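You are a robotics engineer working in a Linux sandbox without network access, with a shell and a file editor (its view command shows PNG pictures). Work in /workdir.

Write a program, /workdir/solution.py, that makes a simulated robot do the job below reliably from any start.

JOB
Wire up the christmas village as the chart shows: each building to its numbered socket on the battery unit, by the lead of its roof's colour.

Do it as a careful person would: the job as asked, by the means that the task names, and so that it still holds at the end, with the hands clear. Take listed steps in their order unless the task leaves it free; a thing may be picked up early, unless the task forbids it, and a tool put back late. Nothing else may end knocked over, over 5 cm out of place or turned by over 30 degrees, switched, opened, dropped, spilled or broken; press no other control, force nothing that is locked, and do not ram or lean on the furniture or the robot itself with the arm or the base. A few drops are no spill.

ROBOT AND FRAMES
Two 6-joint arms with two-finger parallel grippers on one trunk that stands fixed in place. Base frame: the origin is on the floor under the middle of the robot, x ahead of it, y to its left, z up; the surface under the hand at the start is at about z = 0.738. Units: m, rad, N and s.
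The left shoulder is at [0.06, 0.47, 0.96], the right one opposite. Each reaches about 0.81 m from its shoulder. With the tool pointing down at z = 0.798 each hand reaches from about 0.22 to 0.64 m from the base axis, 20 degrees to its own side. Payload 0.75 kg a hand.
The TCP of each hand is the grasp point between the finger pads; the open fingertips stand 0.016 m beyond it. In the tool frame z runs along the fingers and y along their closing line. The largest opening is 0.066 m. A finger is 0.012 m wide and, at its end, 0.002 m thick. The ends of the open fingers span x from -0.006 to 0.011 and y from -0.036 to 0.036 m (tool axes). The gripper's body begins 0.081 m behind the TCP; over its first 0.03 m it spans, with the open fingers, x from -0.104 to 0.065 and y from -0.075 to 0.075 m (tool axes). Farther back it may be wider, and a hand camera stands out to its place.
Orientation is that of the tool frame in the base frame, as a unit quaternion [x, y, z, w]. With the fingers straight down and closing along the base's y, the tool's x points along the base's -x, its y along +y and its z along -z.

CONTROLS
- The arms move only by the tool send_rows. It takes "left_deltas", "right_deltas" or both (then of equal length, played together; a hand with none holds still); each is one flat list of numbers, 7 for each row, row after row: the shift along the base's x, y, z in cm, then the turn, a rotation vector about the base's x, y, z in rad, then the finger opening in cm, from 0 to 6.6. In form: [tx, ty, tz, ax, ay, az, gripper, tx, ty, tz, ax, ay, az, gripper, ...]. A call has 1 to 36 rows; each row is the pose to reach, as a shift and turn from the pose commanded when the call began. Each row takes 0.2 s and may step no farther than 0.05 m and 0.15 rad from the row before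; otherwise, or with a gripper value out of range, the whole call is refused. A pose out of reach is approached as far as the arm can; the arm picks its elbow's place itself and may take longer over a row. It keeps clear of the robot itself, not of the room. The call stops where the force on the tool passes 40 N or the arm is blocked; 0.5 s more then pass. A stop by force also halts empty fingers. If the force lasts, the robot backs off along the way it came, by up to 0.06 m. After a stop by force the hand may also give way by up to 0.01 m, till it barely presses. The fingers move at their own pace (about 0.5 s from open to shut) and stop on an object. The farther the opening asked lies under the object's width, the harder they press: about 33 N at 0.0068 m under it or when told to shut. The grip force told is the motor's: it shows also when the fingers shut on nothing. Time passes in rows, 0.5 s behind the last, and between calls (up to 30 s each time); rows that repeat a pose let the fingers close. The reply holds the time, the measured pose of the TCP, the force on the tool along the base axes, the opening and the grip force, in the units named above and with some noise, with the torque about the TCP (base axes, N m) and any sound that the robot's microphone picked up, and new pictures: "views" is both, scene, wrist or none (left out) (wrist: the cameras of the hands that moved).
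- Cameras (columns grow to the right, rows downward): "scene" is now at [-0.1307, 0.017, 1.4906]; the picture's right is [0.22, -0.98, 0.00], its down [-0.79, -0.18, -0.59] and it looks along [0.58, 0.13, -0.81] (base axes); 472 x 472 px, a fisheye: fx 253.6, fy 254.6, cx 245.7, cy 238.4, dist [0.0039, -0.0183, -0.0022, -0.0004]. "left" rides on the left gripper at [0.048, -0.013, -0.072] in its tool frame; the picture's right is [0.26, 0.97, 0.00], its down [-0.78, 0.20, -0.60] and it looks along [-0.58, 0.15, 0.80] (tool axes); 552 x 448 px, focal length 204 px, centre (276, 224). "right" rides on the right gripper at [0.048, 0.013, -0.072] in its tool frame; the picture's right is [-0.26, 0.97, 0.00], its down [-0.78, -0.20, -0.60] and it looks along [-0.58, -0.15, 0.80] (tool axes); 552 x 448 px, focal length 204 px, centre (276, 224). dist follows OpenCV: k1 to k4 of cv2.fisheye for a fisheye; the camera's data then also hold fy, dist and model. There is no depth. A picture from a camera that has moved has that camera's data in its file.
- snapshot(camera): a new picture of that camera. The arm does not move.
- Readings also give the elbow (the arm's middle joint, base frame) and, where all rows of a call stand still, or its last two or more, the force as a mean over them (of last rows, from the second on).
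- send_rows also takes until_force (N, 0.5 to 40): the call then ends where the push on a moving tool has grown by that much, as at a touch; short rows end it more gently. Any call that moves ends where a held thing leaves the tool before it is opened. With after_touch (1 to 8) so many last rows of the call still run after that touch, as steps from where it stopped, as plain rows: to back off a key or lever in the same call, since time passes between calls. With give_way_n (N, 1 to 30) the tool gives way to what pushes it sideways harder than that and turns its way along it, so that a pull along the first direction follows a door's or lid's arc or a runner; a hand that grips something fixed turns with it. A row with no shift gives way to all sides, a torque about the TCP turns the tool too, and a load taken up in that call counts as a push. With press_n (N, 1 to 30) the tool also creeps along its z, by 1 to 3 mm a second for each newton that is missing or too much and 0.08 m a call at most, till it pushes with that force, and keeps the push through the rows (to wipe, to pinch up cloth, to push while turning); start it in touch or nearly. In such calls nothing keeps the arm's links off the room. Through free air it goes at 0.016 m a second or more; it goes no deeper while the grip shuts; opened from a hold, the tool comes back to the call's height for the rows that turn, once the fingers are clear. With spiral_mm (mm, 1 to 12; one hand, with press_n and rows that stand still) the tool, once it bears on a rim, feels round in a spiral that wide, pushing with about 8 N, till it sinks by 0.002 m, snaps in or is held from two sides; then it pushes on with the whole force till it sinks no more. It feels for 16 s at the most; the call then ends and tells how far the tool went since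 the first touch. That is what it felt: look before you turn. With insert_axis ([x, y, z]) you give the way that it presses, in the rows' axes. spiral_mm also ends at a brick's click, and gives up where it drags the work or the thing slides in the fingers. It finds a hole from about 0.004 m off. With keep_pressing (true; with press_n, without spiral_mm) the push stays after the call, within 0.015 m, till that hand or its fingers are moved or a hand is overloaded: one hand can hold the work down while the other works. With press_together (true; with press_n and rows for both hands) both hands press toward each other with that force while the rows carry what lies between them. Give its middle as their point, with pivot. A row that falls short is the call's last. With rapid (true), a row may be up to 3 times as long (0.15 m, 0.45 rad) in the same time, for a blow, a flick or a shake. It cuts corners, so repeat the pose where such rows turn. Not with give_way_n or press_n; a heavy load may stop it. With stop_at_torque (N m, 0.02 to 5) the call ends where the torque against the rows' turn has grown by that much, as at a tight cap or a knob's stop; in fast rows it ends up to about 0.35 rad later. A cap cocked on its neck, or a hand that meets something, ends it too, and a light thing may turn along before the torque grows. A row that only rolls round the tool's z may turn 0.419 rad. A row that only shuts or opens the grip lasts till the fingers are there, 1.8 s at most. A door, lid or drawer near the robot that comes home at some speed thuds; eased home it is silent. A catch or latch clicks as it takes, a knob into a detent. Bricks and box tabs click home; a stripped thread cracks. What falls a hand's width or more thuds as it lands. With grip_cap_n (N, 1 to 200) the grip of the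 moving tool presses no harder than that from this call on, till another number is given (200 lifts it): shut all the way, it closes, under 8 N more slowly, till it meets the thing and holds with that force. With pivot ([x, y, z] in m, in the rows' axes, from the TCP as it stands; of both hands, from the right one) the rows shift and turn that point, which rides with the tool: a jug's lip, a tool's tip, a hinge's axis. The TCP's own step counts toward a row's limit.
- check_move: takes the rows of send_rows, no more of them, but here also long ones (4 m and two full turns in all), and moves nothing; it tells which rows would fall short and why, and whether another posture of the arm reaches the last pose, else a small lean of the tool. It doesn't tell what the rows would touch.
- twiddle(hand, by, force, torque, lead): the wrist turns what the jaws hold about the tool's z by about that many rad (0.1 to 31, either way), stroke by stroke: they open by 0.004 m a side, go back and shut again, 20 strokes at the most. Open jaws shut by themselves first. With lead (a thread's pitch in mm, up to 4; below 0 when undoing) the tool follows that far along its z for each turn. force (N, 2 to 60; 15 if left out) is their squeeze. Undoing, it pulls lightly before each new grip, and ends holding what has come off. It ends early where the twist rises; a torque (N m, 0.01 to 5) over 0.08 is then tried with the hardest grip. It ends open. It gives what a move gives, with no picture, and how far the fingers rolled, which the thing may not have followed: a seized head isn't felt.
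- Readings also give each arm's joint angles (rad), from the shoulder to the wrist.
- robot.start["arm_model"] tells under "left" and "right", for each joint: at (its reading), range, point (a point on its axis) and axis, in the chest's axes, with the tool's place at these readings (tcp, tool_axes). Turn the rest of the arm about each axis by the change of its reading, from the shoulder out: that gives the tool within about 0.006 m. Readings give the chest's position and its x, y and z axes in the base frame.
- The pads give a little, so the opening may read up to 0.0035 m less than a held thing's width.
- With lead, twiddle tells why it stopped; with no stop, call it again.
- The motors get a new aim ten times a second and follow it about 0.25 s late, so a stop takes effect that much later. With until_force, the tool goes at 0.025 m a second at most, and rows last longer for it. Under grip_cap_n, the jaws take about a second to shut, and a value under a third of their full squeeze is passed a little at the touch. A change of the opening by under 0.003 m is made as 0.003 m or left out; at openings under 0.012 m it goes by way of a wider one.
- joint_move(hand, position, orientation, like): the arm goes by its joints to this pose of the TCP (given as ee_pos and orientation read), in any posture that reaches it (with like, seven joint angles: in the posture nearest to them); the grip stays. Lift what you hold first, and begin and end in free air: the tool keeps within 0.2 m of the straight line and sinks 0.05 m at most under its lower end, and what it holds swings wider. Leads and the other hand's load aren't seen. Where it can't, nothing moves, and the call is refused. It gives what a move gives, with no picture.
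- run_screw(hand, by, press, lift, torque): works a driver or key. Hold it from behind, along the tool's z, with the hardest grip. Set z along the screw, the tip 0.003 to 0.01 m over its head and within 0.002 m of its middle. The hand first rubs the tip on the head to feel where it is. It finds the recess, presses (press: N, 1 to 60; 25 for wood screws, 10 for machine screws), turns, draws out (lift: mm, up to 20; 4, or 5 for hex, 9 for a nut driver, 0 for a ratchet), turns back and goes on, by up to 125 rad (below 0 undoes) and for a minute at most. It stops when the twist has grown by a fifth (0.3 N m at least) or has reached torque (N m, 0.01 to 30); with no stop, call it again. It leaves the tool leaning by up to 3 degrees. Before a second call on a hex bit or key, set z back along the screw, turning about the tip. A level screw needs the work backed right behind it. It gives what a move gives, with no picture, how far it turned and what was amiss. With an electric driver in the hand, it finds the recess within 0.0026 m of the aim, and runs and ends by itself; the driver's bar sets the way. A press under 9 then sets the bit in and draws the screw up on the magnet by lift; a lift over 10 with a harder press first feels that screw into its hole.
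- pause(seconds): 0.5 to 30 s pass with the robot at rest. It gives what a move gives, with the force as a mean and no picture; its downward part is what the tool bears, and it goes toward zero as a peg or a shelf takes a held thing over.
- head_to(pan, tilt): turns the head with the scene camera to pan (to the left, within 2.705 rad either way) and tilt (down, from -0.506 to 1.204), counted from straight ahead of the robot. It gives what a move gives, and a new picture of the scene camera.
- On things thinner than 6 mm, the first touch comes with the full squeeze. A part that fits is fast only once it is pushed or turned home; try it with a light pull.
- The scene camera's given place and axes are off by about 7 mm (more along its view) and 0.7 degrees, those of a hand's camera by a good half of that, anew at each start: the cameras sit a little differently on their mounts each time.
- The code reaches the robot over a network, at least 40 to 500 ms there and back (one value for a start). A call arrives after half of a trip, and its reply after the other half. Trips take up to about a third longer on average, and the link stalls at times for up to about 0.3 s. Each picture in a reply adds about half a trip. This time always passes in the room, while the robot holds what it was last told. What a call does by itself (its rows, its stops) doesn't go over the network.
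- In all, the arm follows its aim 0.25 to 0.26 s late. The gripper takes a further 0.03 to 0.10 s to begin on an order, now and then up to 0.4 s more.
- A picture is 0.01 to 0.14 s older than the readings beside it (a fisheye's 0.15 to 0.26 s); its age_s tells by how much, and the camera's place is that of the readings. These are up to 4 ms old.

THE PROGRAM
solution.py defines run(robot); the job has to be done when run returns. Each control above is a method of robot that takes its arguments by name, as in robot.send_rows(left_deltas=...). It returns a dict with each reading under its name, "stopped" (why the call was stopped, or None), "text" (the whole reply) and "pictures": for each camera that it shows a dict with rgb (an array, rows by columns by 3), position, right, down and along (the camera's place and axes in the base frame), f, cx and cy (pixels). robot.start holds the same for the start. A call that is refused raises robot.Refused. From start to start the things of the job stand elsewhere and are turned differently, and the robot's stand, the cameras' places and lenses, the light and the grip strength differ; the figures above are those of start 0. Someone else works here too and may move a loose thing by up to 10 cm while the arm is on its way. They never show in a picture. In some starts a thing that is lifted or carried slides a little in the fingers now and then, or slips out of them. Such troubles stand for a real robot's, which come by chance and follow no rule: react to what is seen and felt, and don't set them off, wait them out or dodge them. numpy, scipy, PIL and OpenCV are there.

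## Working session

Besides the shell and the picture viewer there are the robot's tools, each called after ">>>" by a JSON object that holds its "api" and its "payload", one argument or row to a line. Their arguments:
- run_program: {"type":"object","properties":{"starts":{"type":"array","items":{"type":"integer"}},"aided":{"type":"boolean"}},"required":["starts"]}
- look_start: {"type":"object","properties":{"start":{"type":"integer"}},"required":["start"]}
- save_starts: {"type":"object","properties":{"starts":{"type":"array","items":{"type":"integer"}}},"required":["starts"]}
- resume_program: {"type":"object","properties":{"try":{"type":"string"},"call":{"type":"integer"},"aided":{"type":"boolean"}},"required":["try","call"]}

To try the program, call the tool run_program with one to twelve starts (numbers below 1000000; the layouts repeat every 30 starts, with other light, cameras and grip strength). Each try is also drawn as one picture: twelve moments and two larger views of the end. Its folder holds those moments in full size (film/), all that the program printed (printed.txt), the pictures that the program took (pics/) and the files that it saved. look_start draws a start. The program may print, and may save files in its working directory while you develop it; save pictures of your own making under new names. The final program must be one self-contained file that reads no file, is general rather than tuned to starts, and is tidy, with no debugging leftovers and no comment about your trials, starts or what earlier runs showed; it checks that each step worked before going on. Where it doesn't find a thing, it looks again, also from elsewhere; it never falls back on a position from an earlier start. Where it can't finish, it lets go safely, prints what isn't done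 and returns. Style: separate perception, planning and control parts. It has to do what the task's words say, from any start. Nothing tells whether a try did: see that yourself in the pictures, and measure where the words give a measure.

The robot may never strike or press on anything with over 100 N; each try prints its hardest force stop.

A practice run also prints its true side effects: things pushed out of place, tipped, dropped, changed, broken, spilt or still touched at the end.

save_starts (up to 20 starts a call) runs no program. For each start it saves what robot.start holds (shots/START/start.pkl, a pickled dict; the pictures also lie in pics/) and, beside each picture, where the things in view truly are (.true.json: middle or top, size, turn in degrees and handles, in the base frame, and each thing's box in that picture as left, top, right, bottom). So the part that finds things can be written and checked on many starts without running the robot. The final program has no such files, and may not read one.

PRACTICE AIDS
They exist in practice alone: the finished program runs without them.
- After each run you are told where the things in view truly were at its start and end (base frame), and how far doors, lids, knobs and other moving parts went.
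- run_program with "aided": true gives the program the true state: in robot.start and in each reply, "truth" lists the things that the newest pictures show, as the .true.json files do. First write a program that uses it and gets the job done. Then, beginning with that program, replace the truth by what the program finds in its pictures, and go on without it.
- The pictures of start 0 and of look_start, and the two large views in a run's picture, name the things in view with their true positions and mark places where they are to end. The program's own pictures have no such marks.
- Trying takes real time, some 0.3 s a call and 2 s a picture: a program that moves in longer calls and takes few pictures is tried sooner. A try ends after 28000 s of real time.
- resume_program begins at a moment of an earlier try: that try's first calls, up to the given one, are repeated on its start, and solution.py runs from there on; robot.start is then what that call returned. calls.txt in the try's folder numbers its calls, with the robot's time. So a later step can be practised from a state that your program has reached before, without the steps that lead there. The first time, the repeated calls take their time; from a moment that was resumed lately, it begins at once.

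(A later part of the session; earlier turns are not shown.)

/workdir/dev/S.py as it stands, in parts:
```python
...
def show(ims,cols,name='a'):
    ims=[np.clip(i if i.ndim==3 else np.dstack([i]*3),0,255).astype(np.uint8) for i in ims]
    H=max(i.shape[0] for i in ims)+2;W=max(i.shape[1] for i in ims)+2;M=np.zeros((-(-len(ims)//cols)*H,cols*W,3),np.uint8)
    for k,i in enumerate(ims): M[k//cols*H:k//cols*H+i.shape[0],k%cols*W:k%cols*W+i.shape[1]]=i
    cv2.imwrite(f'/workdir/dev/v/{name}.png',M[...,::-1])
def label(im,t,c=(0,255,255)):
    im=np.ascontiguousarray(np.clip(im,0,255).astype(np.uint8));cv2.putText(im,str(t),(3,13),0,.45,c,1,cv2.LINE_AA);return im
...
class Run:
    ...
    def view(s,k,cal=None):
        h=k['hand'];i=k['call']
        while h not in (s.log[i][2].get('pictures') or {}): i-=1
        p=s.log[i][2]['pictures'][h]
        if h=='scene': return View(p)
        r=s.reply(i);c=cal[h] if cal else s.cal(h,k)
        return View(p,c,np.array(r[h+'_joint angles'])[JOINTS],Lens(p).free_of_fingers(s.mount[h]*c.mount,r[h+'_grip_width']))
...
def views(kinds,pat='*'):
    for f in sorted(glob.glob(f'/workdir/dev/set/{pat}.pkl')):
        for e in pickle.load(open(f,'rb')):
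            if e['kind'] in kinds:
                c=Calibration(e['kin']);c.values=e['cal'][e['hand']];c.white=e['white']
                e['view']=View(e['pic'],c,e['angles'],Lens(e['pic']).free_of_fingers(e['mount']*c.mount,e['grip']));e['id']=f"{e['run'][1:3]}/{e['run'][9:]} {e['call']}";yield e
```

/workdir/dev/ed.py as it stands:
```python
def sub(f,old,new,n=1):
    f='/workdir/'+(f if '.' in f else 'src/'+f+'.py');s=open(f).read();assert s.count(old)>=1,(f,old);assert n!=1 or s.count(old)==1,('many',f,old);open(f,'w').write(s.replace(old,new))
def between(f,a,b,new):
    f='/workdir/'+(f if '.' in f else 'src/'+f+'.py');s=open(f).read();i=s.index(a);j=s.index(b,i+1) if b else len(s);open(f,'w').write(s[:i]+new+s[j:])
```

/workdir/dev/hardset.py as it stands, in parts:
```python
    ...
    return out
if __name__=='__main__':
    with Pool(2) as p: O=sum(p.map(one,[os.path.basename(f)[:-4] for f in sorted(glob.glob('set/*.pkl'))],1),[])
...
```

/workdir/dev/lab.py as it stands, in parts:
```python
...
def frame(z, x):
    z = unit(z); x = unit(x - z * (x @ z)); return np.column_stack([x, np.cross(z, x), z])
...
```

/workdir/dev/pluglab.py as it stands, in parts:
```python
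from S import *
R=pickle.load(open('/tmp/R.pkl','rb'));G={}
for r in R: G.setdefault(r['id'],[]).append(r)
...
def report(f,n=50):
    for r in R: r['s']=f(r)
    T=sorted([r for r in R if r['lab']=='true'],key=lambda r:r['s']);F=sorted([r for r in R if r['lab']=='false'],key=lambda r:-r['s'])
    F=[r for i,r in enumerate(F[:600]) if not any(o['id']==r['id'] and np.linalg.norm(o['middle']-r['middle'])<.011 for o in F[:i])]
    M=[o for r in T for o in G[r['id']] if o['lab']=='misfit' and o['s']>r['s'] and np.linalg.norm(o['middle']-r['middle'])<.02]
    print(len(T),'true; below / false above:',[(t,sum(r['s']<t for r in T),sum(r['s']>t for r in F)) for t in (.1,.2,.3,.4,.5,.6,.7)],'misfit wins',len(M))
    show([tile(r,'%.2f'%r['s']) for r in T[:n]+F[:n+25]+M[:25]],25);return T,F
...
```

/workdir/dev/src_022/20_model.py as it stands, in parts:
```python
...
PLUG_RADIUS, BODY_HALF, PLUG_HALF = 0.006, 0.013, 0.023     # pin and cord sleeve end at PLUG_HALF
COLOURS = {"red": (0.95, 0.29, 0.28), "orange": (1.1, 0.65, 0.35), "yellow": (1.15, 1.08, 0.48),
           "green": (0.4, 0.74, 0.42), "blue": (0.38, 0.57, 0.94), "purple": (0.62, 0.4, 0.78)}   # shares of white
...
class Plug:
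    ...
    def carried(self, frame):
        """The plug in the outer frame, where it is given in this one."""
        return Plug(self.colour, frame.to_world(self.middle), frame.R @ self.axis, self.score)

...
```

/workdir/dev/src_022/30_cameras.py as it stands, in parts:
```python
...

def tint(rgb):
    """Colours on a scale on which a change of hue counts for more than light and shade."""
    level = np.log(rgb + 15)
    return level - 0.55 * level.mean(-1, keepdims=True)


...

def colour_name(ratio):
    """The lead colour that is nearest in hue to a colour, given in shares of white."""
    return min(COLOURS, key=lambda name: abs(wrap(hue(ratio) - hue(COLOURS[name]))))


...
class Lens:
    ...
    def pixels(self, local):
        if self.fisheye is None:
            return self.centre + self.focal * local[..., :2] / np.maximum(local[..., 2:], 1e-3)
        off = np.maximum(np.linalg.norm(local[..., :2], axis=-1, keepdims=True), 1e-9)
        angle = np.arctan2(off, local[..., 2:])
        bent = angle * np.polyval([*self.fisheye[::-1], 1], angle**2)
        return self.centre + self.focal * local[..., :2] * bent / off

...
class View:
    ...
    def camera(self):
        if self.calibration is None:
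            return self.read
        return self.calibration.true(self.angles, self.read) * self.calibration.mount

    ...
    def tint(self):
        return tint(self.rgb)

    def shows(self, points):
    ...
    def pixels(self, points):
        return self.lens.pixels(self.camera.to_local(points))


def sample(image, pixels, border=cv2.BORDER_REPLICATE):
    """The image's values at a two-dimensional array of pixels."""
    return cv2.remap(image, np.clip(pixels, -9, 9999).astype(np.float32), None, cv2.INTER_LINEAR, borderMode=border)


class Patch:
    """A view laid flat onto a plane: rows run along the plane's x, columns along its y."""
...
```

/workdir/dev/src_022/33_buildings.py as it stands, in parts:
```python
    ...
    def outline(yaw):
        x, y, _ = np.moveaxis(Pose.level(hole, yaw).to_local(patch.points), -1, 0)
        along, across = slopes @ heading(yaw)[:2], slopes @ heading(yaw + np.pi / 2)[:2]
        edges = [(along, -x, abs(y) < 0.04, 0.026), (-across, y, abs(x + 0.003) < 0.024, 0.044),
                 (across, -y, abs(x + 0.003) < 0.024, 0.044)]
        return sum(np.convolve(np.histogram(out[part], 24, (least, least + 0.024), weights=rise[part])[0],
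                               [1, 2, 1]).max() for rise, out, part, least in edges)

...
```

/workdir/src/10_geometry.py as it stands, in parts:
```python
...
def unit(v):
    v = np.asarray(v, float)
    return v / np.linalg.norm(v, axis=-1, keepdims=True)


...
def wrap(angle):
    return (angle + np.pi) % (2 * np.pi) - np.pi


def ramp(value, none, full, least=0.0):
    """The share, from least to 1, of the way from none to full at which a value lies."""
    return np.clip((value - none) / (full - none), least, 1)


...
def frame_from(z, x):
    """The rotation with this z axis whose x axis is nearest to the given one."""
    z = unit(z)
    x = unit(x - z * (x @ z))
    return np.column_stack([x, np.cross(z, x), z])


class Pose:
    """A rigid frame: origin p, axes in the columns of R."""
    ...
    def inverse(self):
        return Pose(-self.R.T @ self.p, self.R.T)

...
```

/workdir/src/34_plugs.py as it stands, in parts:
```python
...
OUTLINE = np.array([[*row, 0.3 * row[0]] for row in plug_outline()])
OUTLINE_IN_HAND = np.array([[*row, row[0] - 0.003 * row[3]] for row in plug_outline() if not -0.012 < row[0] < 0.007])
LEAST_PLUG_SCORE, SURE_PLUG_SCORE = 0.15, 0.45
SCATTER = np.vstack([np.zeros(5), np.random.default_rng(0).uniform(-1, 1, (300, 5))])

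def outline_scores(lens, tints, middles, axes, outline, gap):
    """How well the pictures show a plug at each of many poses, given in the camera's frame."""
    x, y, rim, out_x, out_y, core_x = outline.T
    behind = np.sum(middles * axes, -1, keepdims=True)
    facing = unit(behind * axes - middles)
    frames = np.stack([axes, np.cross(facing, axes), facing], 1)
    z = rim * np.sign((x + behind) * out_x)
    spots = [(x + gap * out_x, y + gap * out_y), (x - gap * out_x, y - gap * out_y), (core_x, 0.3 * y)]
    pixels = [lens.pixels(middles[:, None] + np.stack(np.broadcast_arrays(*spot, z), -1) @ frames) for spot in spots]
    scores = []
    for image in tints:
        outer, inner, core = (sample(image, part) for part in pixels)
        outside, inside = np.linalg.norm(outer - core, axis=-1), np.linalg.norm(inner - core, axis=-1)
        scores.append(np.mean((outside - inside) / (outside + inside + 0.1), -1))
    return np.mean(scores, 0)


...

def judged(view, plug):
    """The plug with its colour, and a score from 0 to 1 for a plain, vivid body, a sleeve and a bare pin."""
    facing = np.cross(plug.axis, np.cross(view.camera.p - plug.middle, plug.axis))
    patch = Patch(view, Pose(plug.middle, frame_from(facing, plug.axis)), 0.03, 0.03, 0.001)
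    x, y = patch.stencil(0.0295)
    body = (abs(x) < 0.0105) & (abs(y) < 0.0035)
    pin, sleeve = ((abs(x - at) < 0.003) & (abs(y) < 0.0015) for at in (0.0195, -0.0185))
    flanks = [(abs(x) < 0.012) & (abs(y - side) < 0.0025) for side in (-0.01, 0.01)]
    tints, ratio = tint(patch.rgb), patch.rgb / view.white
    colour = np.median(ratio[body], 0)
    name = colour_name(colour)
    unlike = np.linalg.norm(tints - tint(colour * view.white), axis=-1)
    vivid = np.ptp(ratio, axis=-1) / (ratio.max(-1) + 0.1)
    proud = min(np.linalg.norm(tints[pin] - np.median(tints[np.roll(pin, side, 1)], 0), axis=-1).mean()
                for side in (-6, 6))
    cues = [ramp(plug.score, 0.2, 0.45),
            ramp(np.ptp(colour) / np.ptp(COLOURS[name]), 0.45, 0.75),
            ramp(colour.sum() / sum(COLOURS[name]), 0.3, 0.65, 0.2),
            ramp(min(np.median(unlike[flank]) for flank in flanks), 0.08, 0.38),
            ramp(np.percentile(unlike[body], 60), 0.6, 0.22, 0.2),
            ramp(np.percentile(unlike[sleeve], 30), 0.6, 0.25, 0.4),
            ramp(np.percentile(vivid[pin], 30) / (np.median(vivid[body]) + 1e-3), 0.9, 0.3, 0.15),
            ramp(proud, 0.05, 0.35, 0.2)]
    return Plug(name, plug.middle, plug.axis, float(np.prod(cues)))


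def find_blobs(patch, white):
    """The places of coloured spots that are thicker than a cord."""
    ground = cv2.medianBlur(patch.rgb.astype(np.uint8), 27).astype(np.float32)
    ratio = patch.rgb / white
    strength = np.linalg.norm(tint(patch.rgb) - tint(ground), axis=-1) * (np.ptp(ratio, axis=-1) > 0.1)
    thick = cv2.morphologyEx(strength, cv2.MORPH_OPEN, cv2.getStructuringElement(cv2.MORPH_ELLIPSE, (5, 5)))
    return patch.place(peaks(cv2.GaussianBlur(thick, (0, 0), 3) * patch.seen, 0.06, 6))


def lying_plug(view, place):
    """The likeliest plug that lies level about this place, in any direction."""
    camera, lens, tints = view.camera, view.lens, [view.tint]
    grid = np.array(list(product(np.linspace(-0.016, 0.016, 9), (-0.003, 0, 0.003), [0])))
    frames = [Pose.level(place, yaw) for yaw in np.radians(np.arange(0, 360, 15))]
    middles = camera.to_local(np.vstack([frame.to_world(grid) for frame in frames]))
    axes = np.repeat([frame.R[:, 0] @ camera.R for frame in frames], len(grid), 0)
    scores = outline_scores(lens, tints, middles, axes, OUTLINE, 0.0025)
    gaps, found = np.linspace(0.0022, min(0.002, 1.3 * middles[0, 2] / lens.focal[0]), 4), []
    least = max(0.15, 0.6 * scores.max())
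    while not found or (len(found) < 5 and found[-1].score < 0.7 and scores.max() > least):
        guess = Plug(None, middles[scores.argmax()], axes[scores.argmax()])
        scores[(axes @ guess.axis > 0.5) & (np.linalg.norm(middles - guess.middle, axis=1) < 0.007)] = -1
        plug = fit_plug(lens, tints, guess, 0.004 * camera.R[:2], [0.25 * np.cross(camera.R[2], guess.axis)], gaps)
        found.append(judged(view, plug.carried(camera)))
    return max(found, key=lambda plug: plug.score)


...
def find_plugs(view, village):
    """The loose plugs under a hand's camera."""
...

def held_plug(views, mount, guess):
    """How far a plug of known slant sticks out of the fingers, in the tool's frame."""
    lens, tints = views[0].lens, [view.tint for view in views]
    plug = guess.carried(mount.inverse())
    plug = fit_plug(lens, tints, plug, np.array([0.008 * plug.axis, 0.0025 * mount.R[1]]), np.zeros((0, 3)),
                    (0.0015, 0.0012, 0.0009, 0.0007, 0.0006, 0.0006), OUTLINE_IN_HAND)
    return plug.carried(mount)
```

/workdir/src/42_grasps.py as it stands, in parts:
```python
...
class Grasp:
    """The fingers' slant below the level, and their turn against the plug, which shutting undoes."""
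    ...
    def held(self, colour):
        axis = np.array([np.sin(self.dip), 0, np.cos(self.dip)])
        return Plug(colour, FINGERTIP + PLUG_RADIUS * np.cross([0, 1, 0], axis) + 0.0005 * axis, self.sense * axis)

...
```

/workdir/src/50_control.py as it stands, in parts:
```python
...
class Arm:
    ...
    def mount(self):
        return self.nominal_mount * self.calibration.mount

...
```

```bash
cd /workdir/dev && cat > e.py <<'E'
from ed import *
between('30_cameras','def tint(','def colour_name','''def tint0(rgb):
    level = np.log(rgb + 15)
    return level - 0.55 * level.mean(-1, keepdims=True)


def chroma(ratio):
    """Colours, given in shares of white, as complex numbers: the angle is the hue, the size the vividness."""
    ratio = np.asarray(ratio)
    return ratio @ np.exp(2j * np.pi / 3 * np.arange(3)) / (ratio.max(-1) + 0.07)


def hue(ratio):
    return np.angle(chroma(ratio))


def tint(ratio):
    """Colours on a scale on which a change of hue counts for more than light, shade and gloss."""
    wheel = chroma(ratio)
    wheel = 2 * wheel / np.maximum(abs(wheel), 0.3)
    return np.stack([wheel.real, wheel.imag, 0.6 * np.log(ratio.max(-1) + 0.07)], -1).astype(np.float32)


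''')
sub('30_cameras','''        return tint(self.rgb)
''','''        return tint(self.rgb / self.white)

    @cached_property
    def vividness(self):
        return abs(chroma(self.rgb / self.white)).astype(np.float32)
''')
between('34_plugs','def outline_scores','def judged','''def outline_scores(view, middles, axes, gap, outline=OUTLINE_IN_HAND):
    """How well a view shows a plug's outline at each of many poses, given in the camera's frame."""
    x, y, rim, out_x, out_y, core_x = outline.T
    behind = np.sum(middles * axes, -1, keepdims=True)
    facing = unit(behind * axes - middles)
    frames = np.stack([axes, np.cross(facing, axes), facing], 1)
    z = rim * np.sign((x + behind) * out_x)
    outer, inner, core = (
        sample(view.tint, view.lens.pixels(middles[:, None] + np.stack(np.broadcast_arrays(*spot, z), -1) @ frames))
        for spot in [(x + gap * out_x, y + gap * out_y), (x - gap * out_x, y - gap * out_y), (core_x, 0.3 * y)])
    outside, inside = np.linalg.norm(outer - core, axis=-1), np.linalg.norm(inner - core, axis=-1)
    return np.mean((outside - inside) / (outside + inside + 0.1), -1)


def whole_plug_scores(view, middles, axes, gap):
    """The same for a plug that lies free, where a bare pin counts too."""
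    spine = np.array([-0.019, -0.008, 0, 0.008, 0.0165, 0.0185, 0.0205])
    vivid = sample(view.vividness, view.lens.pixels(middles[:, None] + spine[:, None] * axes[:, None]))
    bare = ramp(vivid[:, spine > BODY_HALF].mean(1) / (vivid[:, spine < BODY_HALF].mean(1) + 0.01), 1, 0)
    return 0.75 * outline_scores(view, middles, axes, gap, OUTLINE) + 0.25 * bare


def fit_plug(view, scoring, guess, shifts, swings, gaps):
    """Move a plug, in the camera's frame, onto its picture, in ever finer steps.

    The rows of shifts (up to three) and swings (up to two) tell how far its middle and axis may move.
    """
    middle, axis, scale = guess.middle, guess.axis, 1.0
    for gap in gaps:
        middles = middle + scale * SCATTER[:, :len(shifts)] @ shifts
        axes = unit(axis + scale * SCATTER[:, 3:3 + len(swings)] @ swings)
        scores = scoring(view, middles, axes, gap)
        best = np.argsort(-scores)[:4]
        middle, axis, scale = middles[best].mean(0), unit(axes[best].mean(0)), scale * 0.55
    return Plug(guess.colour, middle, axis, float(scores[best].mean()))


''')
sub('34_plugs','tints, ratio = tint(patch.rgb)','tints, ratio = tint0(patch.rgb)')
sub('34_plugs','tint(colour * view.white)','tint0(colour * view.white)')
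sub('34_plugs','tint(patch.rgb) - tint(ground)','tint(ratio) - tint(ground / white)')
sub('34_plugs','    camera, lens, tints = view.camera, view.lens, [view.tint]\n','    camera = view.camera\n')
sub('34_plugs','outline_scores(lens, tints, middles, axes, OUTLINE, 0.0025)','whole_plug_scores(view, middles, axes, 0.0025)')
sub('34_plugs','/ lens.focal[0]','/ view.lens.focal[0]')
sub('34_plugs','fit_plug(lens, tints, guess, 0.004','fit_plug(view, whole_plug_scores, guess, 0.004')
between('34_plugs','def held_plug',None,'''def held_plug(view, mount, guess):
    """How far a plug of known slant sticks out of the fingers, in the tool's frame."""
    plug = guess.carried(mount.inverse())
    plug = fit_plug(view, outline_scores, plug, np.array([0.008 * plug.axis, 0.0025 * mount.R[1]]), np.zeros((0, 3)),
                    (0.0015, 0.0012, 0.0009, 0.0007, 0.0006, 0.0006))
    return plug.carried(mount)
''')
E
python3 e.py
cat > plugset.py <<'E'
from S import *
import S
from multiprocessing import Pool
cv2.setNumThreads(1)
x,y=np.mgrid[-40:41,-22:23]*.001
body,pin,slv=(abs(x)<.0105)&(abs(y)<.0035),(abs(x-.0195)<.003)&(abs(y)<.0015),(abs(x+.0185)<.003)&(abs(y)<.0015)
def feats(rgb,white,fit):
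    ratio=rgb/white;colour=np.median(ratio[body],0);name=colour_name(colour);vivid=abs(chroma(ratio))
    F=dict(fit=fit,strong=np.ptp(colour)/np.ptp(COLOURS[name]),bright=colour.sum()/sum(COLOURS[name]),bare=-np.percentile(vivid[pin],30)/(np.median(vivid[body])+.01),
      sat=abs(chroma(colour))/abs(chroma(COLOURS[name])),hue=-abs(wrap(hue(colour)-hue(COLOURS[name]))),rough=np.std(np.log(rgb[pin].mean(-1)+15)))
    for k,t,c in (('N',tint(ratio),tint(colour)),('O',tint0(rgb),tint0(colour*white))):
        u=np.linalg.norm(t-c,axis=-1);fl=[np.median(u[(abs(x)<.012)&(abs(y-s)<.0025)]) for s in (-.01,.01)]
        F.update({k+'flank':min(fl),k+'plain':-np.percentile(u[body],60),k+'sleeve':-np.percentile(u[slv],30),k+'rel':-(np.percentile(u[body],60)+.02)/(min(fl)+.02),
          k+'proud':min(np.linalg.norm(t[pin]-np.median(t[np.roll(pin,s,1)],0),axis=-1).mean() for s in (-6,6))})
    return F
def one(run):
    out=[];j0=S.judged;got=[]
    def spy(v,p):
        r=j0(v,p);got.append((p,r));return r
    S.judged=spy
    for e in views(['leads','pick'],run):
        if e['id'].startswith('24/43') and e['call']>900: continue
        v,vil=e['view'],e['village'];got.clear();T=[t for t in e['truth'] if 'plug' in t['name']]
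        if e['kind']=='leads': find_plugs(v,vil)
        else: lying_plug(v,e['plug'].middle)
        for p,pl in got:
            if p.score<.22: continue
            t=min(T,key=lambda t:np.linalg.norm((t['centre']-pl.middle)[:2]),default=None);d=1 if t is None else np.linalg.norm((t['centre']-pl.middle)[:2])
            facing=np.cross(p.axis,np.cross(v.camera.p-p.middle,p.axis));rgb=Patch(v,Pose(p.middle,frame_from(facing,p.axis)),.04,.022,.001).rgb;F=feats(rgb,v.white,p.score)
            if F['strong']>.3: out.append(dict(id=e['id'],kind=e['kind'],d=d,t=t and dict(name=t['name'],tilt=t['tilt']),name=pl.colour,score=pl.score,F=F,middle=p.middle,axis=p.axis,rgb=rgb.astype(np.uint8)))
    S.judged=j0
    return out
if __name__=='__main__':
    with Pool(2) as p: O=p.map(one,[os.path.basename(f)[:-4] for f in sorted(glob.glob('set/*.pkl'))],1)
    R=sum(O,[]);pickle.dump(R,open('/tmp/R.pkl','wb'));print(len(R))
E
time python3 plugset.py
cat > plugfit.py <<'E'
from S import *
from scipy.optimize import minimize
R=pickle.load(open('/tmp/R.pkl','rb'));G={}
for r in R: G.setdefault(r['id'],[]).append(r)
for g in G.values():
    for r in g: r['lab']='false'
    for r in sorted(g,key=lambda r:r['F']['fit']+.3*r['score'],reverse=True):
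        if r['lab']=='false' and (r['score']>.85 or (r['d']<.014 and r['t']['tilt']>45 and r['t']['name'][:-5]==r['name'] and r['score']>.05)):
            for o in g:
                d=np.linalg.norm(o['middle']-r['middle'])
                if d<.018 and o['lab']=='false': o['lab']='same' if o['axis']@r['axis']>.9 and d<.008 else 'misfit'
            r['lab']='true'
    for r in g:
        if r['lab']=='false' and r['d']<.03 and r['t']['name'][:-5]==r['name']: r['lab']='unsure'
def tile(r,t): return label(cv2.resize(r['rgb'].astype(np.float32)[::-1,4:-4],None,fx=1.6,fy=1.6),t)
def report(f,n=25):
    for r in R: r['s']=f(r)
    T=sorted([r for r in R if r['lab']=='true'],key=lambda r:r['s']);F=sorted([r for r in R if r['lab']=='false'],key=lambda r:-r['s'])
    F=[r for i,r in enumerate(F[:600]) if not any(o['id']==r['id'] and np.linalg.norm(o['middle']-r['middle'])<.011 for o in F[:i])]
    M=[o for r in T for o in G[r['id']] if o['lab']=='misfit' and o['s']>r['s'] and np.linalg.norm(o['middle']-r['middle'])<.02]
    print(len(T),'true; below / false above:',[(t,int(sum(r['s']<t for r in T)),int(sum(r['s']>t for r in F))) for t in (.05,.1,.15,.2,.3,.45,.6,.7)],'misfit wins',len(M))
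    show([tile(r,'%.2f'%r['s']) for r in T[:n]+F[:n+25]+M[:25]],25)
if __name__=='__main__':
  names=list(R[0]['F']);D=[r for r in R if r['lab'] in('true','false','misfit')]
  X=np.array([[r['F'][n] for n in names] for r in D]);Y=np.array([r['lab']=='true' for r in D]);mu,sd=X[Y].mean(0),X[Y].std(0);Z=(X-mu)/sd;Wt=np.where(Y,2,1)
  def fit(idx):
    z=Z[:,idx];n=len(idx)
    def L(p):
        a=z*p[:n]+p[n:];lp=-np.logaddexp(0,-a).sum(1);P=np.exp(lp);g=(Wt*np.where(Y,-P/(P+.003),P/(1.003-P)))[:,None]/(1+np.exp(np.clip(a,-30,30)))
        return -(Wt*np.log(np.where(Y,P+.003,1.003-P))).sum()+1.5*(p[:n]**2).sum(),np.r_[(g*z).sum(0)+3*p[:n],g.sum(0)]
    o=minimize(L,np.r_[np.ones(n),np.full(n,3.)],jac=True,method='L-BFGS-B');return o.fun,o.x
  report(lambda r:r['score'])
  for ban in ('','O'):
    idx=[]
    for _ in range(8):
        f,p,i=min((*fit(idx+[i]),i) for i in range(len(names)) if i not in idx and names[i][0]!=ban);idx.append(i);print(names[i],round(f),end='; ')
    n=len(idx);w=sd[idx]/p[:n];mid=mu[idx]-p[n:]*w;print();print({names[i]:(round(float(m),3),round(float(s),3)) for i,m,s in zip(idx,mid,w)})
    report(lambda r:np.prod(1/(1+np.exp(np.clip((mid-[r['F'][names[i]] for i in idx])/w,-30,30)))),25)
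E
python3 plugfit.py
```

```text
21735
1172 true; below / false above: [(0.05, 0, 434), (0.1, 6, 309), (0.15, 12, 188), (0.2, 20, 119), (0.3, 33, 61), (0.45, 69, 27), (0.6, 98, 13), (0.7, 121, 8)] misfit wins 11
fit 829; Oproud 576; strong 444; Nrel 394; bright 381; Nplain 379; Oplain 379; hue 379; 
{'fit': (0.468, 0.035), 'Oproud': (0.153, 0.064), 'strong': (0.554, 0.049), 'Nrel': (-0.566, 0.071), 'bright': (0.488, 0.047), 'Nplain': (-0.959, 0.089), 'Oplain': (-2189.902, 107.56), 'hue': (2214.217, -103.221)}
1172 true; below / false above: [(0.05, 8, 226), (0.1, 11, 145), (0.15, 18, 105), (0.2, 19, 81), (0.3, 26, 38), (0.45, 40, 16), (0.6, 57, 8), (0.7, 72, 2)] misfit wins 20
fit 829; strong 589; Nrel 451; Nproud 424; Nflank 424; bright 404; Nplain 404; hue 403; 
{'fit': (0.475, 0.037), 'strong': (0.558, 0.049), 'Nrel': (-0.529, 0.065), 'Nproud': (0.271, 0.163), 'Nflank': (23695.024, -1214.886), 'bright': (0.49, 0.048), 'Nplain': (-0.95, 0.091), 'hue': (1181.886, -59.499)}
1172 true; below / false above: [(0.05, 10, 236), (0.1, 14, 154), (0.15, 20, 108), (0.2, 23, 81), (0.3, 29, 50), (0.45, 47, 25), (0.6, 57, 11), (0.7, 70, 5)] misfit wins 19
real	4m14.073s
user	8m3.353s
sys	0m1.937s
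```

View /workdir/dev/v/a.png

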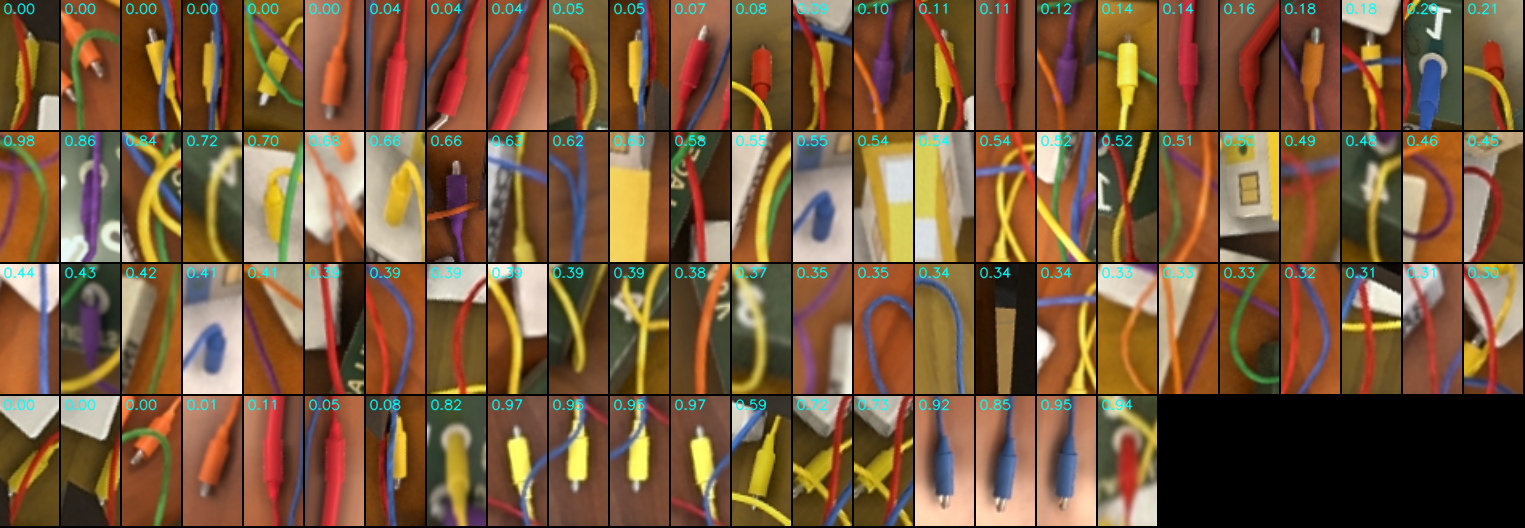

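```bash
cd /workdir/dev && cat > t.py <<'E'
from plugfit import *
from plugset import body,pin,slv,x,y
W={}
for f in glob.glob('set/*.pkl'):
    for e in pickle.load(open(f,'rb')): W[f"{e['run'][1:3]}/{e['run'][9:]} {e['call']}"]=e['white']
D=[r for r in R if r['lab'] in('true','false','misfit')]
for r in R:
    ratio=r['rgb']/W[r['id']];c=np.median(ratio[body],0);t=tint(ratio);u=np.linalg.norm(t-tint(c),axis=-1);ch=chroma(ratio)
    r['F']['rare']=np.percentile(u[abs(y)>.008],20)
    r['F']['proud']=min(abs(ch[pin]-np.median(ch.real[np.roll(pin,s,1)])-1j*np.median(ch.imag[np.roll(pin,s,1)])).mean()+abs(t[pin][:,2]-np.median(t[np.roll(pin,s,1)][:,2])).mean() for s in (-6,6))
    r['F']['neck']=min(np.median(u[(abs(x+.021)<.004)&(abs(y-s)<.0011)]) for s in (-.0065,.0065))
    r['F']['srel']=r['F']['Nsleeve']/(r['F']['Nflank']+.02)
Y=np.array([r['lab']=='true' for r in D]);Wt=np.array([dict(true=2,false=1,misfit=2)[r['lab']] for r in D])
def go(C):
    names=list(C);X=np.array([[r['F'][n] for n in names] for r in D]);p0=np.array([C[n][:2] for n in names]);fl=np.array([C[n][2] for n in names]);sc=(p0[:,1]-p0[:,0])[:,None]
    def L(d):
        p=p0+d.reshape(-1,2)*sc;P=np.clip((X-p[:,0])/(p[:,1]-p[:,0]),fl,1).prod(1)
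        return -(Wt*np.log(np.where(Y,P+.004,1.02-P))).sum()+20*(d**2).sum()
    o=minimize(L,np.zeros(p0.size),method='Powell',options=dict(maxfev=5000));p=p0+o.x.reshape(-1,2)*sc
    print(round(o.fun),{n:np.round(q,2).tolist() for n,q in zip(names,p)})
    report(lambda r:np.clip(([r['F'][n] for n in names]-p[:,0])/(p[:,1]-p[:,0]),fl,1).prod())
B=dict(fit=(.3,.55,0),strong=(.45,.75,0),bright=(.35,.6,.2),bare=(-.9,-.3,.15))
go(dict(B,Oflank=(.08,.38,0),Oplain=(-.6,-.22,.2),Osleeve=(-.6,-.25,.4),Oproud=(.05,.35,.2)))
go(dict(B,Nrel=(-.7,-.3,.2),srel=(-1,-.4,.3),Nproud=(.05,.6,.2),rare=(.05,.25,.1)))
go(dict(B,Nrel=(-.7,-.3,.2),srel=(-1,-.4,.3),proud=(.05,.4,.2),rare=(.05,.25,.1)))
E
time python3 t.py
```

```text
-18 {'fit': [0.35, 0.58], 'strong': [0.5, 0.65], 'bright': [0.37, 0.59], 'bare': [-1.12, -0.44], 'Oflank': [0.15, 0.3], 'Oplain': [-0.55, -0.32], 'Osleeve': [-0.62, -0.4], 'Oproud': [0.05, 0.3]}
1172 true; below / false above: [(0.05, 4, 288), (0.1, 11, 164), (0.15, 20, 108), (0.2, 24, 76), (0.3, 33, 43), (0.45, 48, 17), (0.6, 74, 8), (0.7, 91, 4)] misfit wins 9
27 {'fit': [0.35, 0.59], 'strong': [0.5, 0.63], 'bright': [0.35, 0.58], 'bare': [-1.13, -0.45], 'Nrel': [-0.65, -0.32], 'srel': [-0.98, -0.25], 'Nproud': [0.04, 0.54], 'rare': [0.04, 0.15]}
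1172 true; below / false above: [(0.05, 11, 210), (0.1, 21, 128), (0.15, 26, 90), (0.2, 30, 64), (0.3, 38, 41), (0.45, 54, 22), (0.6, 65, 9), (0.7, 79, 5)] misfit wins 15
2 {'fit': [0.35, 0.58], 'strong': [0.5, 0.63], 'bright': [0.36, 0.58], 'bare': [-1.12, -0.45], 'Nrel': [-0.69, -0.32], 'srel': [-0.98, -0.26], 'proud': [0.07, 0.25], 'rare': [0.04, 0.15]}
1172 true; below / false above: [(0.05, 9, 209), (0.1, 18, 123), (0.15, 26, 83), (0.2, 28, 57), (0.3, 35, 33), (0.45, 50, 16), (0.6, 64, 8), (0.7, 83, 4)] misfit wins 15/workdir/dev/t.py:17: RuntimeWarning: divide by zero encountered in divide
  p=p0+d.reshape(-1,2)*sc;P=np.clip((X-p[:,0])/(p[:,1]-p[:,0]),fl,1).prod(1)

real	0m30.516s
user	0m28.449s
sys	0m1.128s
```

View /workdir/dev/v/a.png

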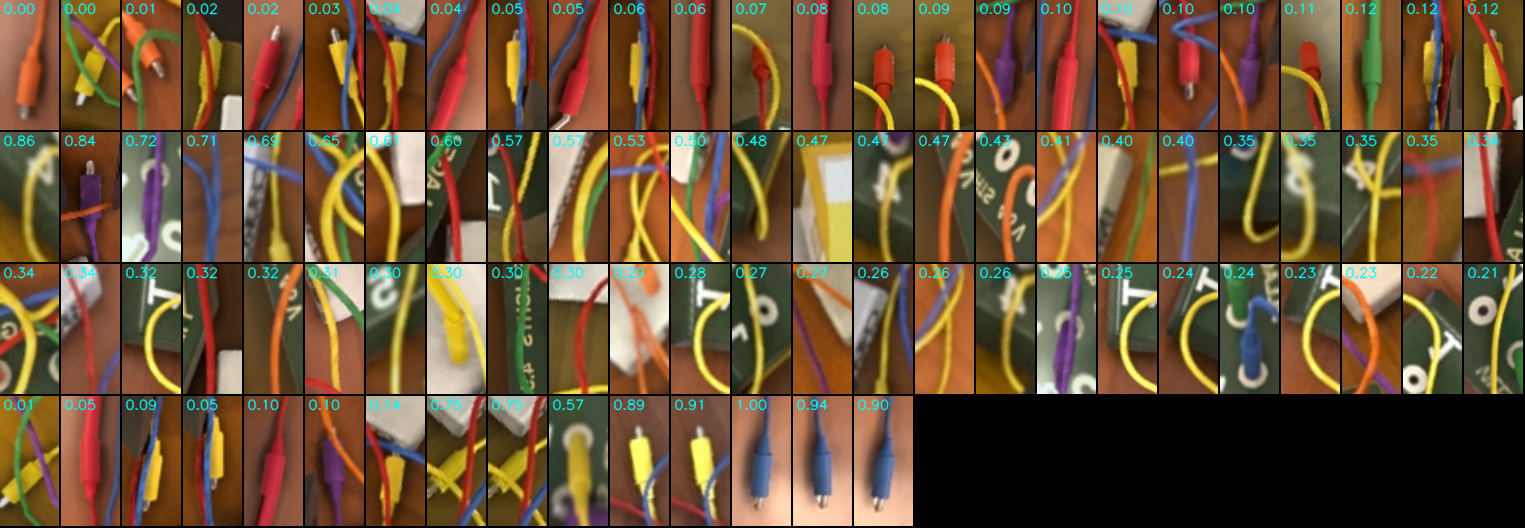

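```bash
cd /workdir/dev && cat > e.py <<'E'
from ed import *
between('30_cameras','def tint0(','def chroma','''def tone(ratio):
    """Colours, given in shares of white, on a scale on which light and shade count for little."""
    level = np.log(ratio + 0.07)
    return level - 0.55 * level.mean(-1, keepdims=True)


''')
sub('30_cameras','"""Colours, given in shares of white, as complex','"""Colours as complex')
sub('30_cameras','on which a change of hue counts for more than light, shade and gloss.','on which hue counts most, and gloss hardly at all.')
between('34_plugs','    tints, ratio = tint0','    return Plug(name','''    ratio = patch.rgb / view.white
    tones, vivid, colour = tone(ratio), abs(chroma(ratio)), np.median(ratio[body], 0)
    name, unlike = colour_name(colour), np.linalg.norm(tones - tone(colour), axis=-1)
    proud = min(np.linalg.norm(tones[pin] - np.median(tones[np.roll(pin, side, 1)], 0), axis=-1).mean()
                for side in (-6, 6))
    cues = [ramp(plug.score, 0.35, 0.55) * ramp(plug.score, -0.2, 0.8),
            ramp(np.ptp(colour) / np.ptp(COLOURS[name]), 0.48, 0.66),
            ramp(colour.sum() / sum(COLOURS[name]), 0.35, 0.58, 0.2),
            ramp(min(np.median(unlike[flank]) for flank in flanks), 0.12, 0.3),
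            ramp(np.percentile(unlike[body], 60), 0.56, 0.3, 0.2),
            ramp(np.percentile(unlike[sleeve], 30), 0.62, 0.35, 0.4),
            ramp(np.percentile(vivid[pin], 30) / (np.median(vivid[body]) + 0.01), 1.05, 0.42, 0.15),
            ramp(proud, 0.05, 0.3, 0.2)]
''')
sub('34_plugs','''    while not found or (len(found) < 5 and found[-1].score < 0.7 and scores.max() > least):''','''    while not found or (len(found) < (2 if found[0].score > 0.7 else 5) and scores.max() > least):''')
sub('34_plugs','least = max(0.15, 0.6 * scores.max())','least = max(0.2, 0.6 * scores.max())')
sub('34_plugs','= 0.15, 0.45','= 0.12, 0.45')
E
python3 e.py; sed -i 's/for e in views(\[.leads.,.pick.\],run):/&\n        if e["id"].startswith("24\/43") and e["call"]>900: continue/' plugtest.py; time python3 plugtest.py
cp v/a.png v/b.png
cat > t.py <<'E'
from S import *
D=[]
for e in views(['held']):
    v=e['view'];h=e['held'];m=e['mount']*v.calibration.mount
    g=Grasp(np.arctan2(abs(h.axis[0]),abs(h.axis[2])),0,1 if h.axis[2]>0 else -1).held(h.colour)
    n=held_plug(v,m,g);D.append(((n.middle-h.middle)@h.axis*1e3,(n.middle-h.middle)[1]*1e3,h.score,n.score,e['id'],h.colour))
A=np.array([d[:4] for d in D]);print(len(A),np.percentile(A,[1,5,25,50,75,95,99],axis=0))
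print([(d[4],d[5],round(d[0],1),round(d[1],1),round(d[2],2),round(d[3],2)) for d in D if abs(d[0])>2 or abs(d[1])>1][:30])
E
python3 t.py | sed 's/np.float64//g'
```

```text
701 true [(0.15, 9, 118), (0.2, 13, 83), (0.3, 23, 47), (0.45, 37, 32), (0.6, 55, 26), (0.8, 102, 23)]
miss [('22/30 268', 'yellow', 90), ('22/30 1033', 'yellow', 90), ('22/30 1036', 'yellow', 90), ('22/30 1141', 'yellow', 90), ('22/35 566', 'red', 90), ('24/36 277', 'orange', 90), ('24/37 370', 'orange', 90), ('24/37 824', 'yellow', 90), ('24/37 854', 'yellow', 90), ('24/38 784', 'orange', 90), ('24/39 609', 'red', 90), ('24/42 439', 'red', 62), ('24/42 501', 'yellow', 90), ('24/42 504', 'red', 62), ('24/42 818', 'purple', 90), ('24/43 679', 'orange', 90), ('24/43 795', 'red', 90), ('24/43 813', 'orange', 90), ('24/44 521', 'yellow', 90), ('24/44 649', 'green', 90), ('24/44 835', 'yellow', 90), ('24/45 289', 'orange', 90), ('24/45 490', 'red', 90)]
refind [('22/30 1041', 'yellow', None), ('22/31 671', 'purple', 0.06), ('22/31 683', 'purple', None), ('24/43 805', 'red', None), ('24/44 847', 'yellow', None), ('24/44 861', 'yellow', None), ('24/44 873', 'yellow', None), ('24/44 885', 'yellow', None)]
860 [[-1.3  -1.85  0.25  0.31]
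 [-0.43 -1.22  0.29  0.38]
 [-0.09 -0.38  0.34  0.44]
 [ 0.13 -0.03  0.37  0.5 ]
 [ 0.43  0.29  0.4   0.55]
 [ 0.94  0.96  0.49  0.65]
 [ 1.41  1.77  0.54  0.69]]
[('22/30 326', 'blue', (0.3), (1.0), 0.42, 0.62), ('22/30 390', 'yellow', (1.0), (1.1), 0.39, 0.66), ('22/30 708', 'blue', (-0.4), (-1.7), 0.3, 0.43), ('22/30 729', 'blue', (-0.2), (-1.3), 0.36, 0.43), ('22/30 817', 'red', (1.0), (-1.1), 0.41, 0.44), ('22/30 1179', 'yellow', (1.2), (-1.1), 0.33, 0.53), ('22/31 124', 'red', (0.5), (-1.2), 0.36, 0.45), ('22/31 238', 'yellow', (0.9), (-1.0), 0.32, 0.56), ('22/31 240', 'yellow', (1.0), (-1.1), 0.3, 0.5), ('22/31 384', 'purple', (-0.5), (-1.7), 0.35, 0.51), ('22/31 544', 'blue', (0.1), (1.1), 0.38, 0.52), ('22/31 549', 'blue', (0.2), (1.2), 0.34, 0.48), ('22/31 775', 'green', (0.0), (-1.7), 0.31, 0.42), ('22/31 874', 'purple', (0.3), (-1.8), 0.34, 0.43), ('22/31 888', 'purple', (0.3), (-2.4), 0.35, 0.45), ('22/33 329', 'purple', (-0.2), (-1.3), 0.38, 0.47), ('22/33 737', 'green', (0.3), (2.3), 0.32, 0.45), ('22/33 741', 'green', (0.3), (2.0), 0.36, 0.38), ('22/35 416', 'green', (-0.2), (-1.0), 0.35, 0.43), ('22/35 903', 'green', (-0.4), (-1.0), 0.34, 0.51), ('24/36 248', 'purple', (0.0), (-1.8), 0.32, 0.41), ('24/36 295', 'purple', (-0.1), (1.8), 0.33, 0.42), ('24/36 339', 'orange', (0.9), (-1.8), 0.31, 0.46), ('24/36 341', 'orange', (0.7), (-1.2), 0.31, 0.53), ('24/36 384', 'orange', (0.7), (1.3), 0.32, 0.39), ('24/36 475', 'blue', (0.2), (1.3), 0.36, 0.53), ('24/36 550', 'red', (0.2), (1.4), 0.38, 0.41), ('24/36 642', 'green', (0.3), (-2.1), 0.29, 0.39), ('24/36 644', 'green', (0.1), (-2.2), 0.32, 0.4), ('24/36 646', 'green', (-0.5), (1.8), 0.31, 0.37)]
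real	3m57.692s
user	7m27.963s
sys	0m2.633s
```

View /workdir/dev/v/b.png

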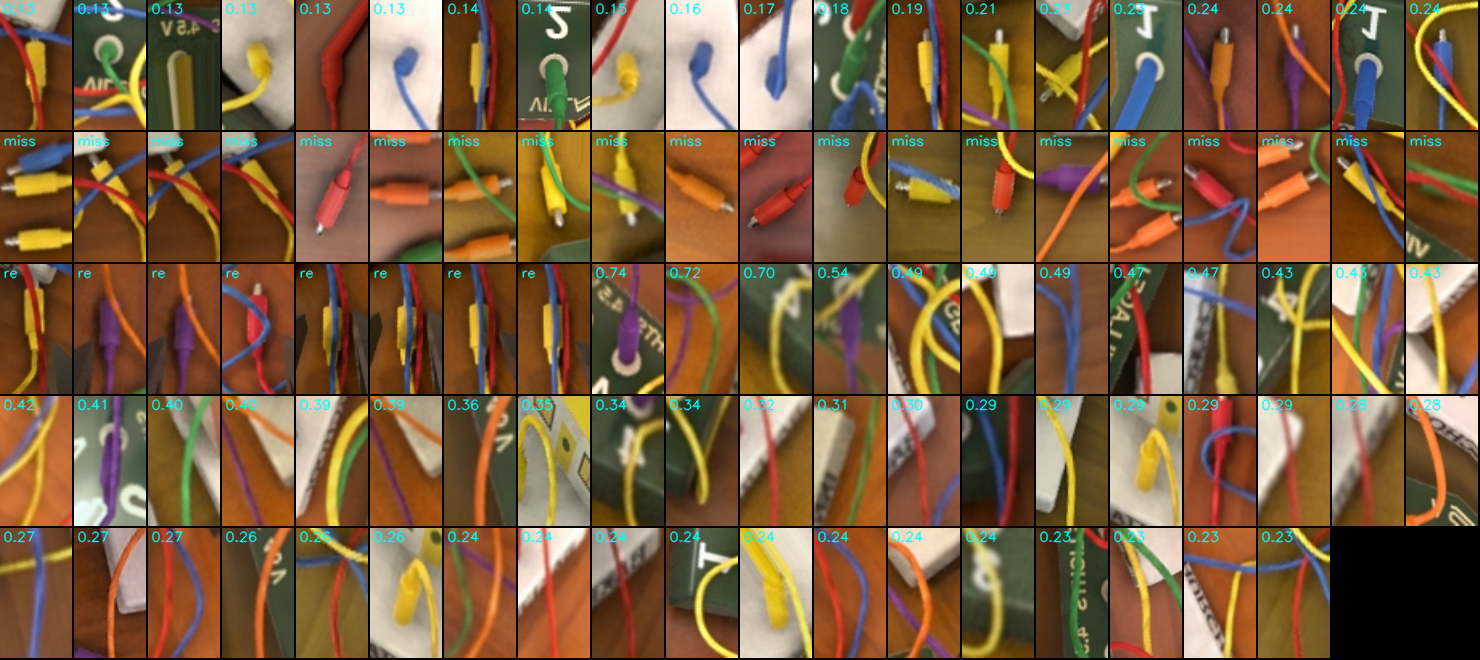

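```bash
cd /workdir/dev && cat > t.py <<'E'
from S import *
D={}
for e in views(['held']):
    v=e['view'];h=e['held'];m=e['mount']*v.calibration.mount
    if h.axis[2]<0: continue
    g=Grasp(np.arctan2(abs(h.axis[0]),abs(h.axis[2]))).held(h.colour);row=[]
    r=v.rgb/v.white
    for im in (tone(r),tint(r),np.dstack([tint(r),1.5*abs(chroma(r))]),np.dstack([2*chroma(r).real,2*chroma(r).imag,tint(r)[...,2]])):
        v.__dict__['tint']=im.astype(np.float32);n=held_plug(v,m,g);row.append(n.middle[1]*1e3)
    D.setdefault((e['run'],e['hand']),[]).append(row)
A=np.vstack([np.array(d)-np.median(d,0) for d in D.values()]);print(np.percentile(abs(A),[50,90,99,100],axis=0))
print(np.array([np.median(d,0) for d in D.values()]).T)
E
python3 t.py
```

```text
[[0.36 0.25 0.29 0.34]
 [1.01 0.89 0.92 1.06]
 [1.78 1.64 1.84 1.8 ]
 [2.3  1.96 2.36 2.38]]
[[ 0.04  0.08  0.29  0.54 -0.9  -0.19  0.58  0.34 -0.52  1.46 -0.18  0.7   0.65  0.3   0.64  0.04  0.4  -0.55 -0.19  0.57 -0.73 -0.42 -0.04 -0.92  0.13  0.38  0.02  0.47]
 [ 0.12  0.03 -0.15  0.19 -0.88  0.07  0.26  0.24 -0.24  0.81  0.14 -0.33  0.84  0.62  0.2  -0.05  0.3  -0.64 -0.31  0.18 -0.9  -0.47  0.11 -0.84  0.14 -0.11  0.2   0.2 ]
 [ 0.07 -0.02  0.01  0.21 -0.86 -0.01  0.35  0.18 -0.13  0.51  0.46 -0.37  0.97  0.76  0.18  0.02  0.32 -0.6  -0.28  0.35 -0.94 -0.38 -0.14 -0.57  0.08  0.16  0.06  0.46]
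 [ 0.21  0.04  0.29  0.34 -0.87 -0.18  0.63  0.39 -0.28  0.37  0.57 -0.29  0.67  0.79  0.06  0.05  0.37 -0.36 -0.25  0.35 -1.01 -0.38 -0.36 -0.51  0.08  0.48  0.21  0.65]]
```

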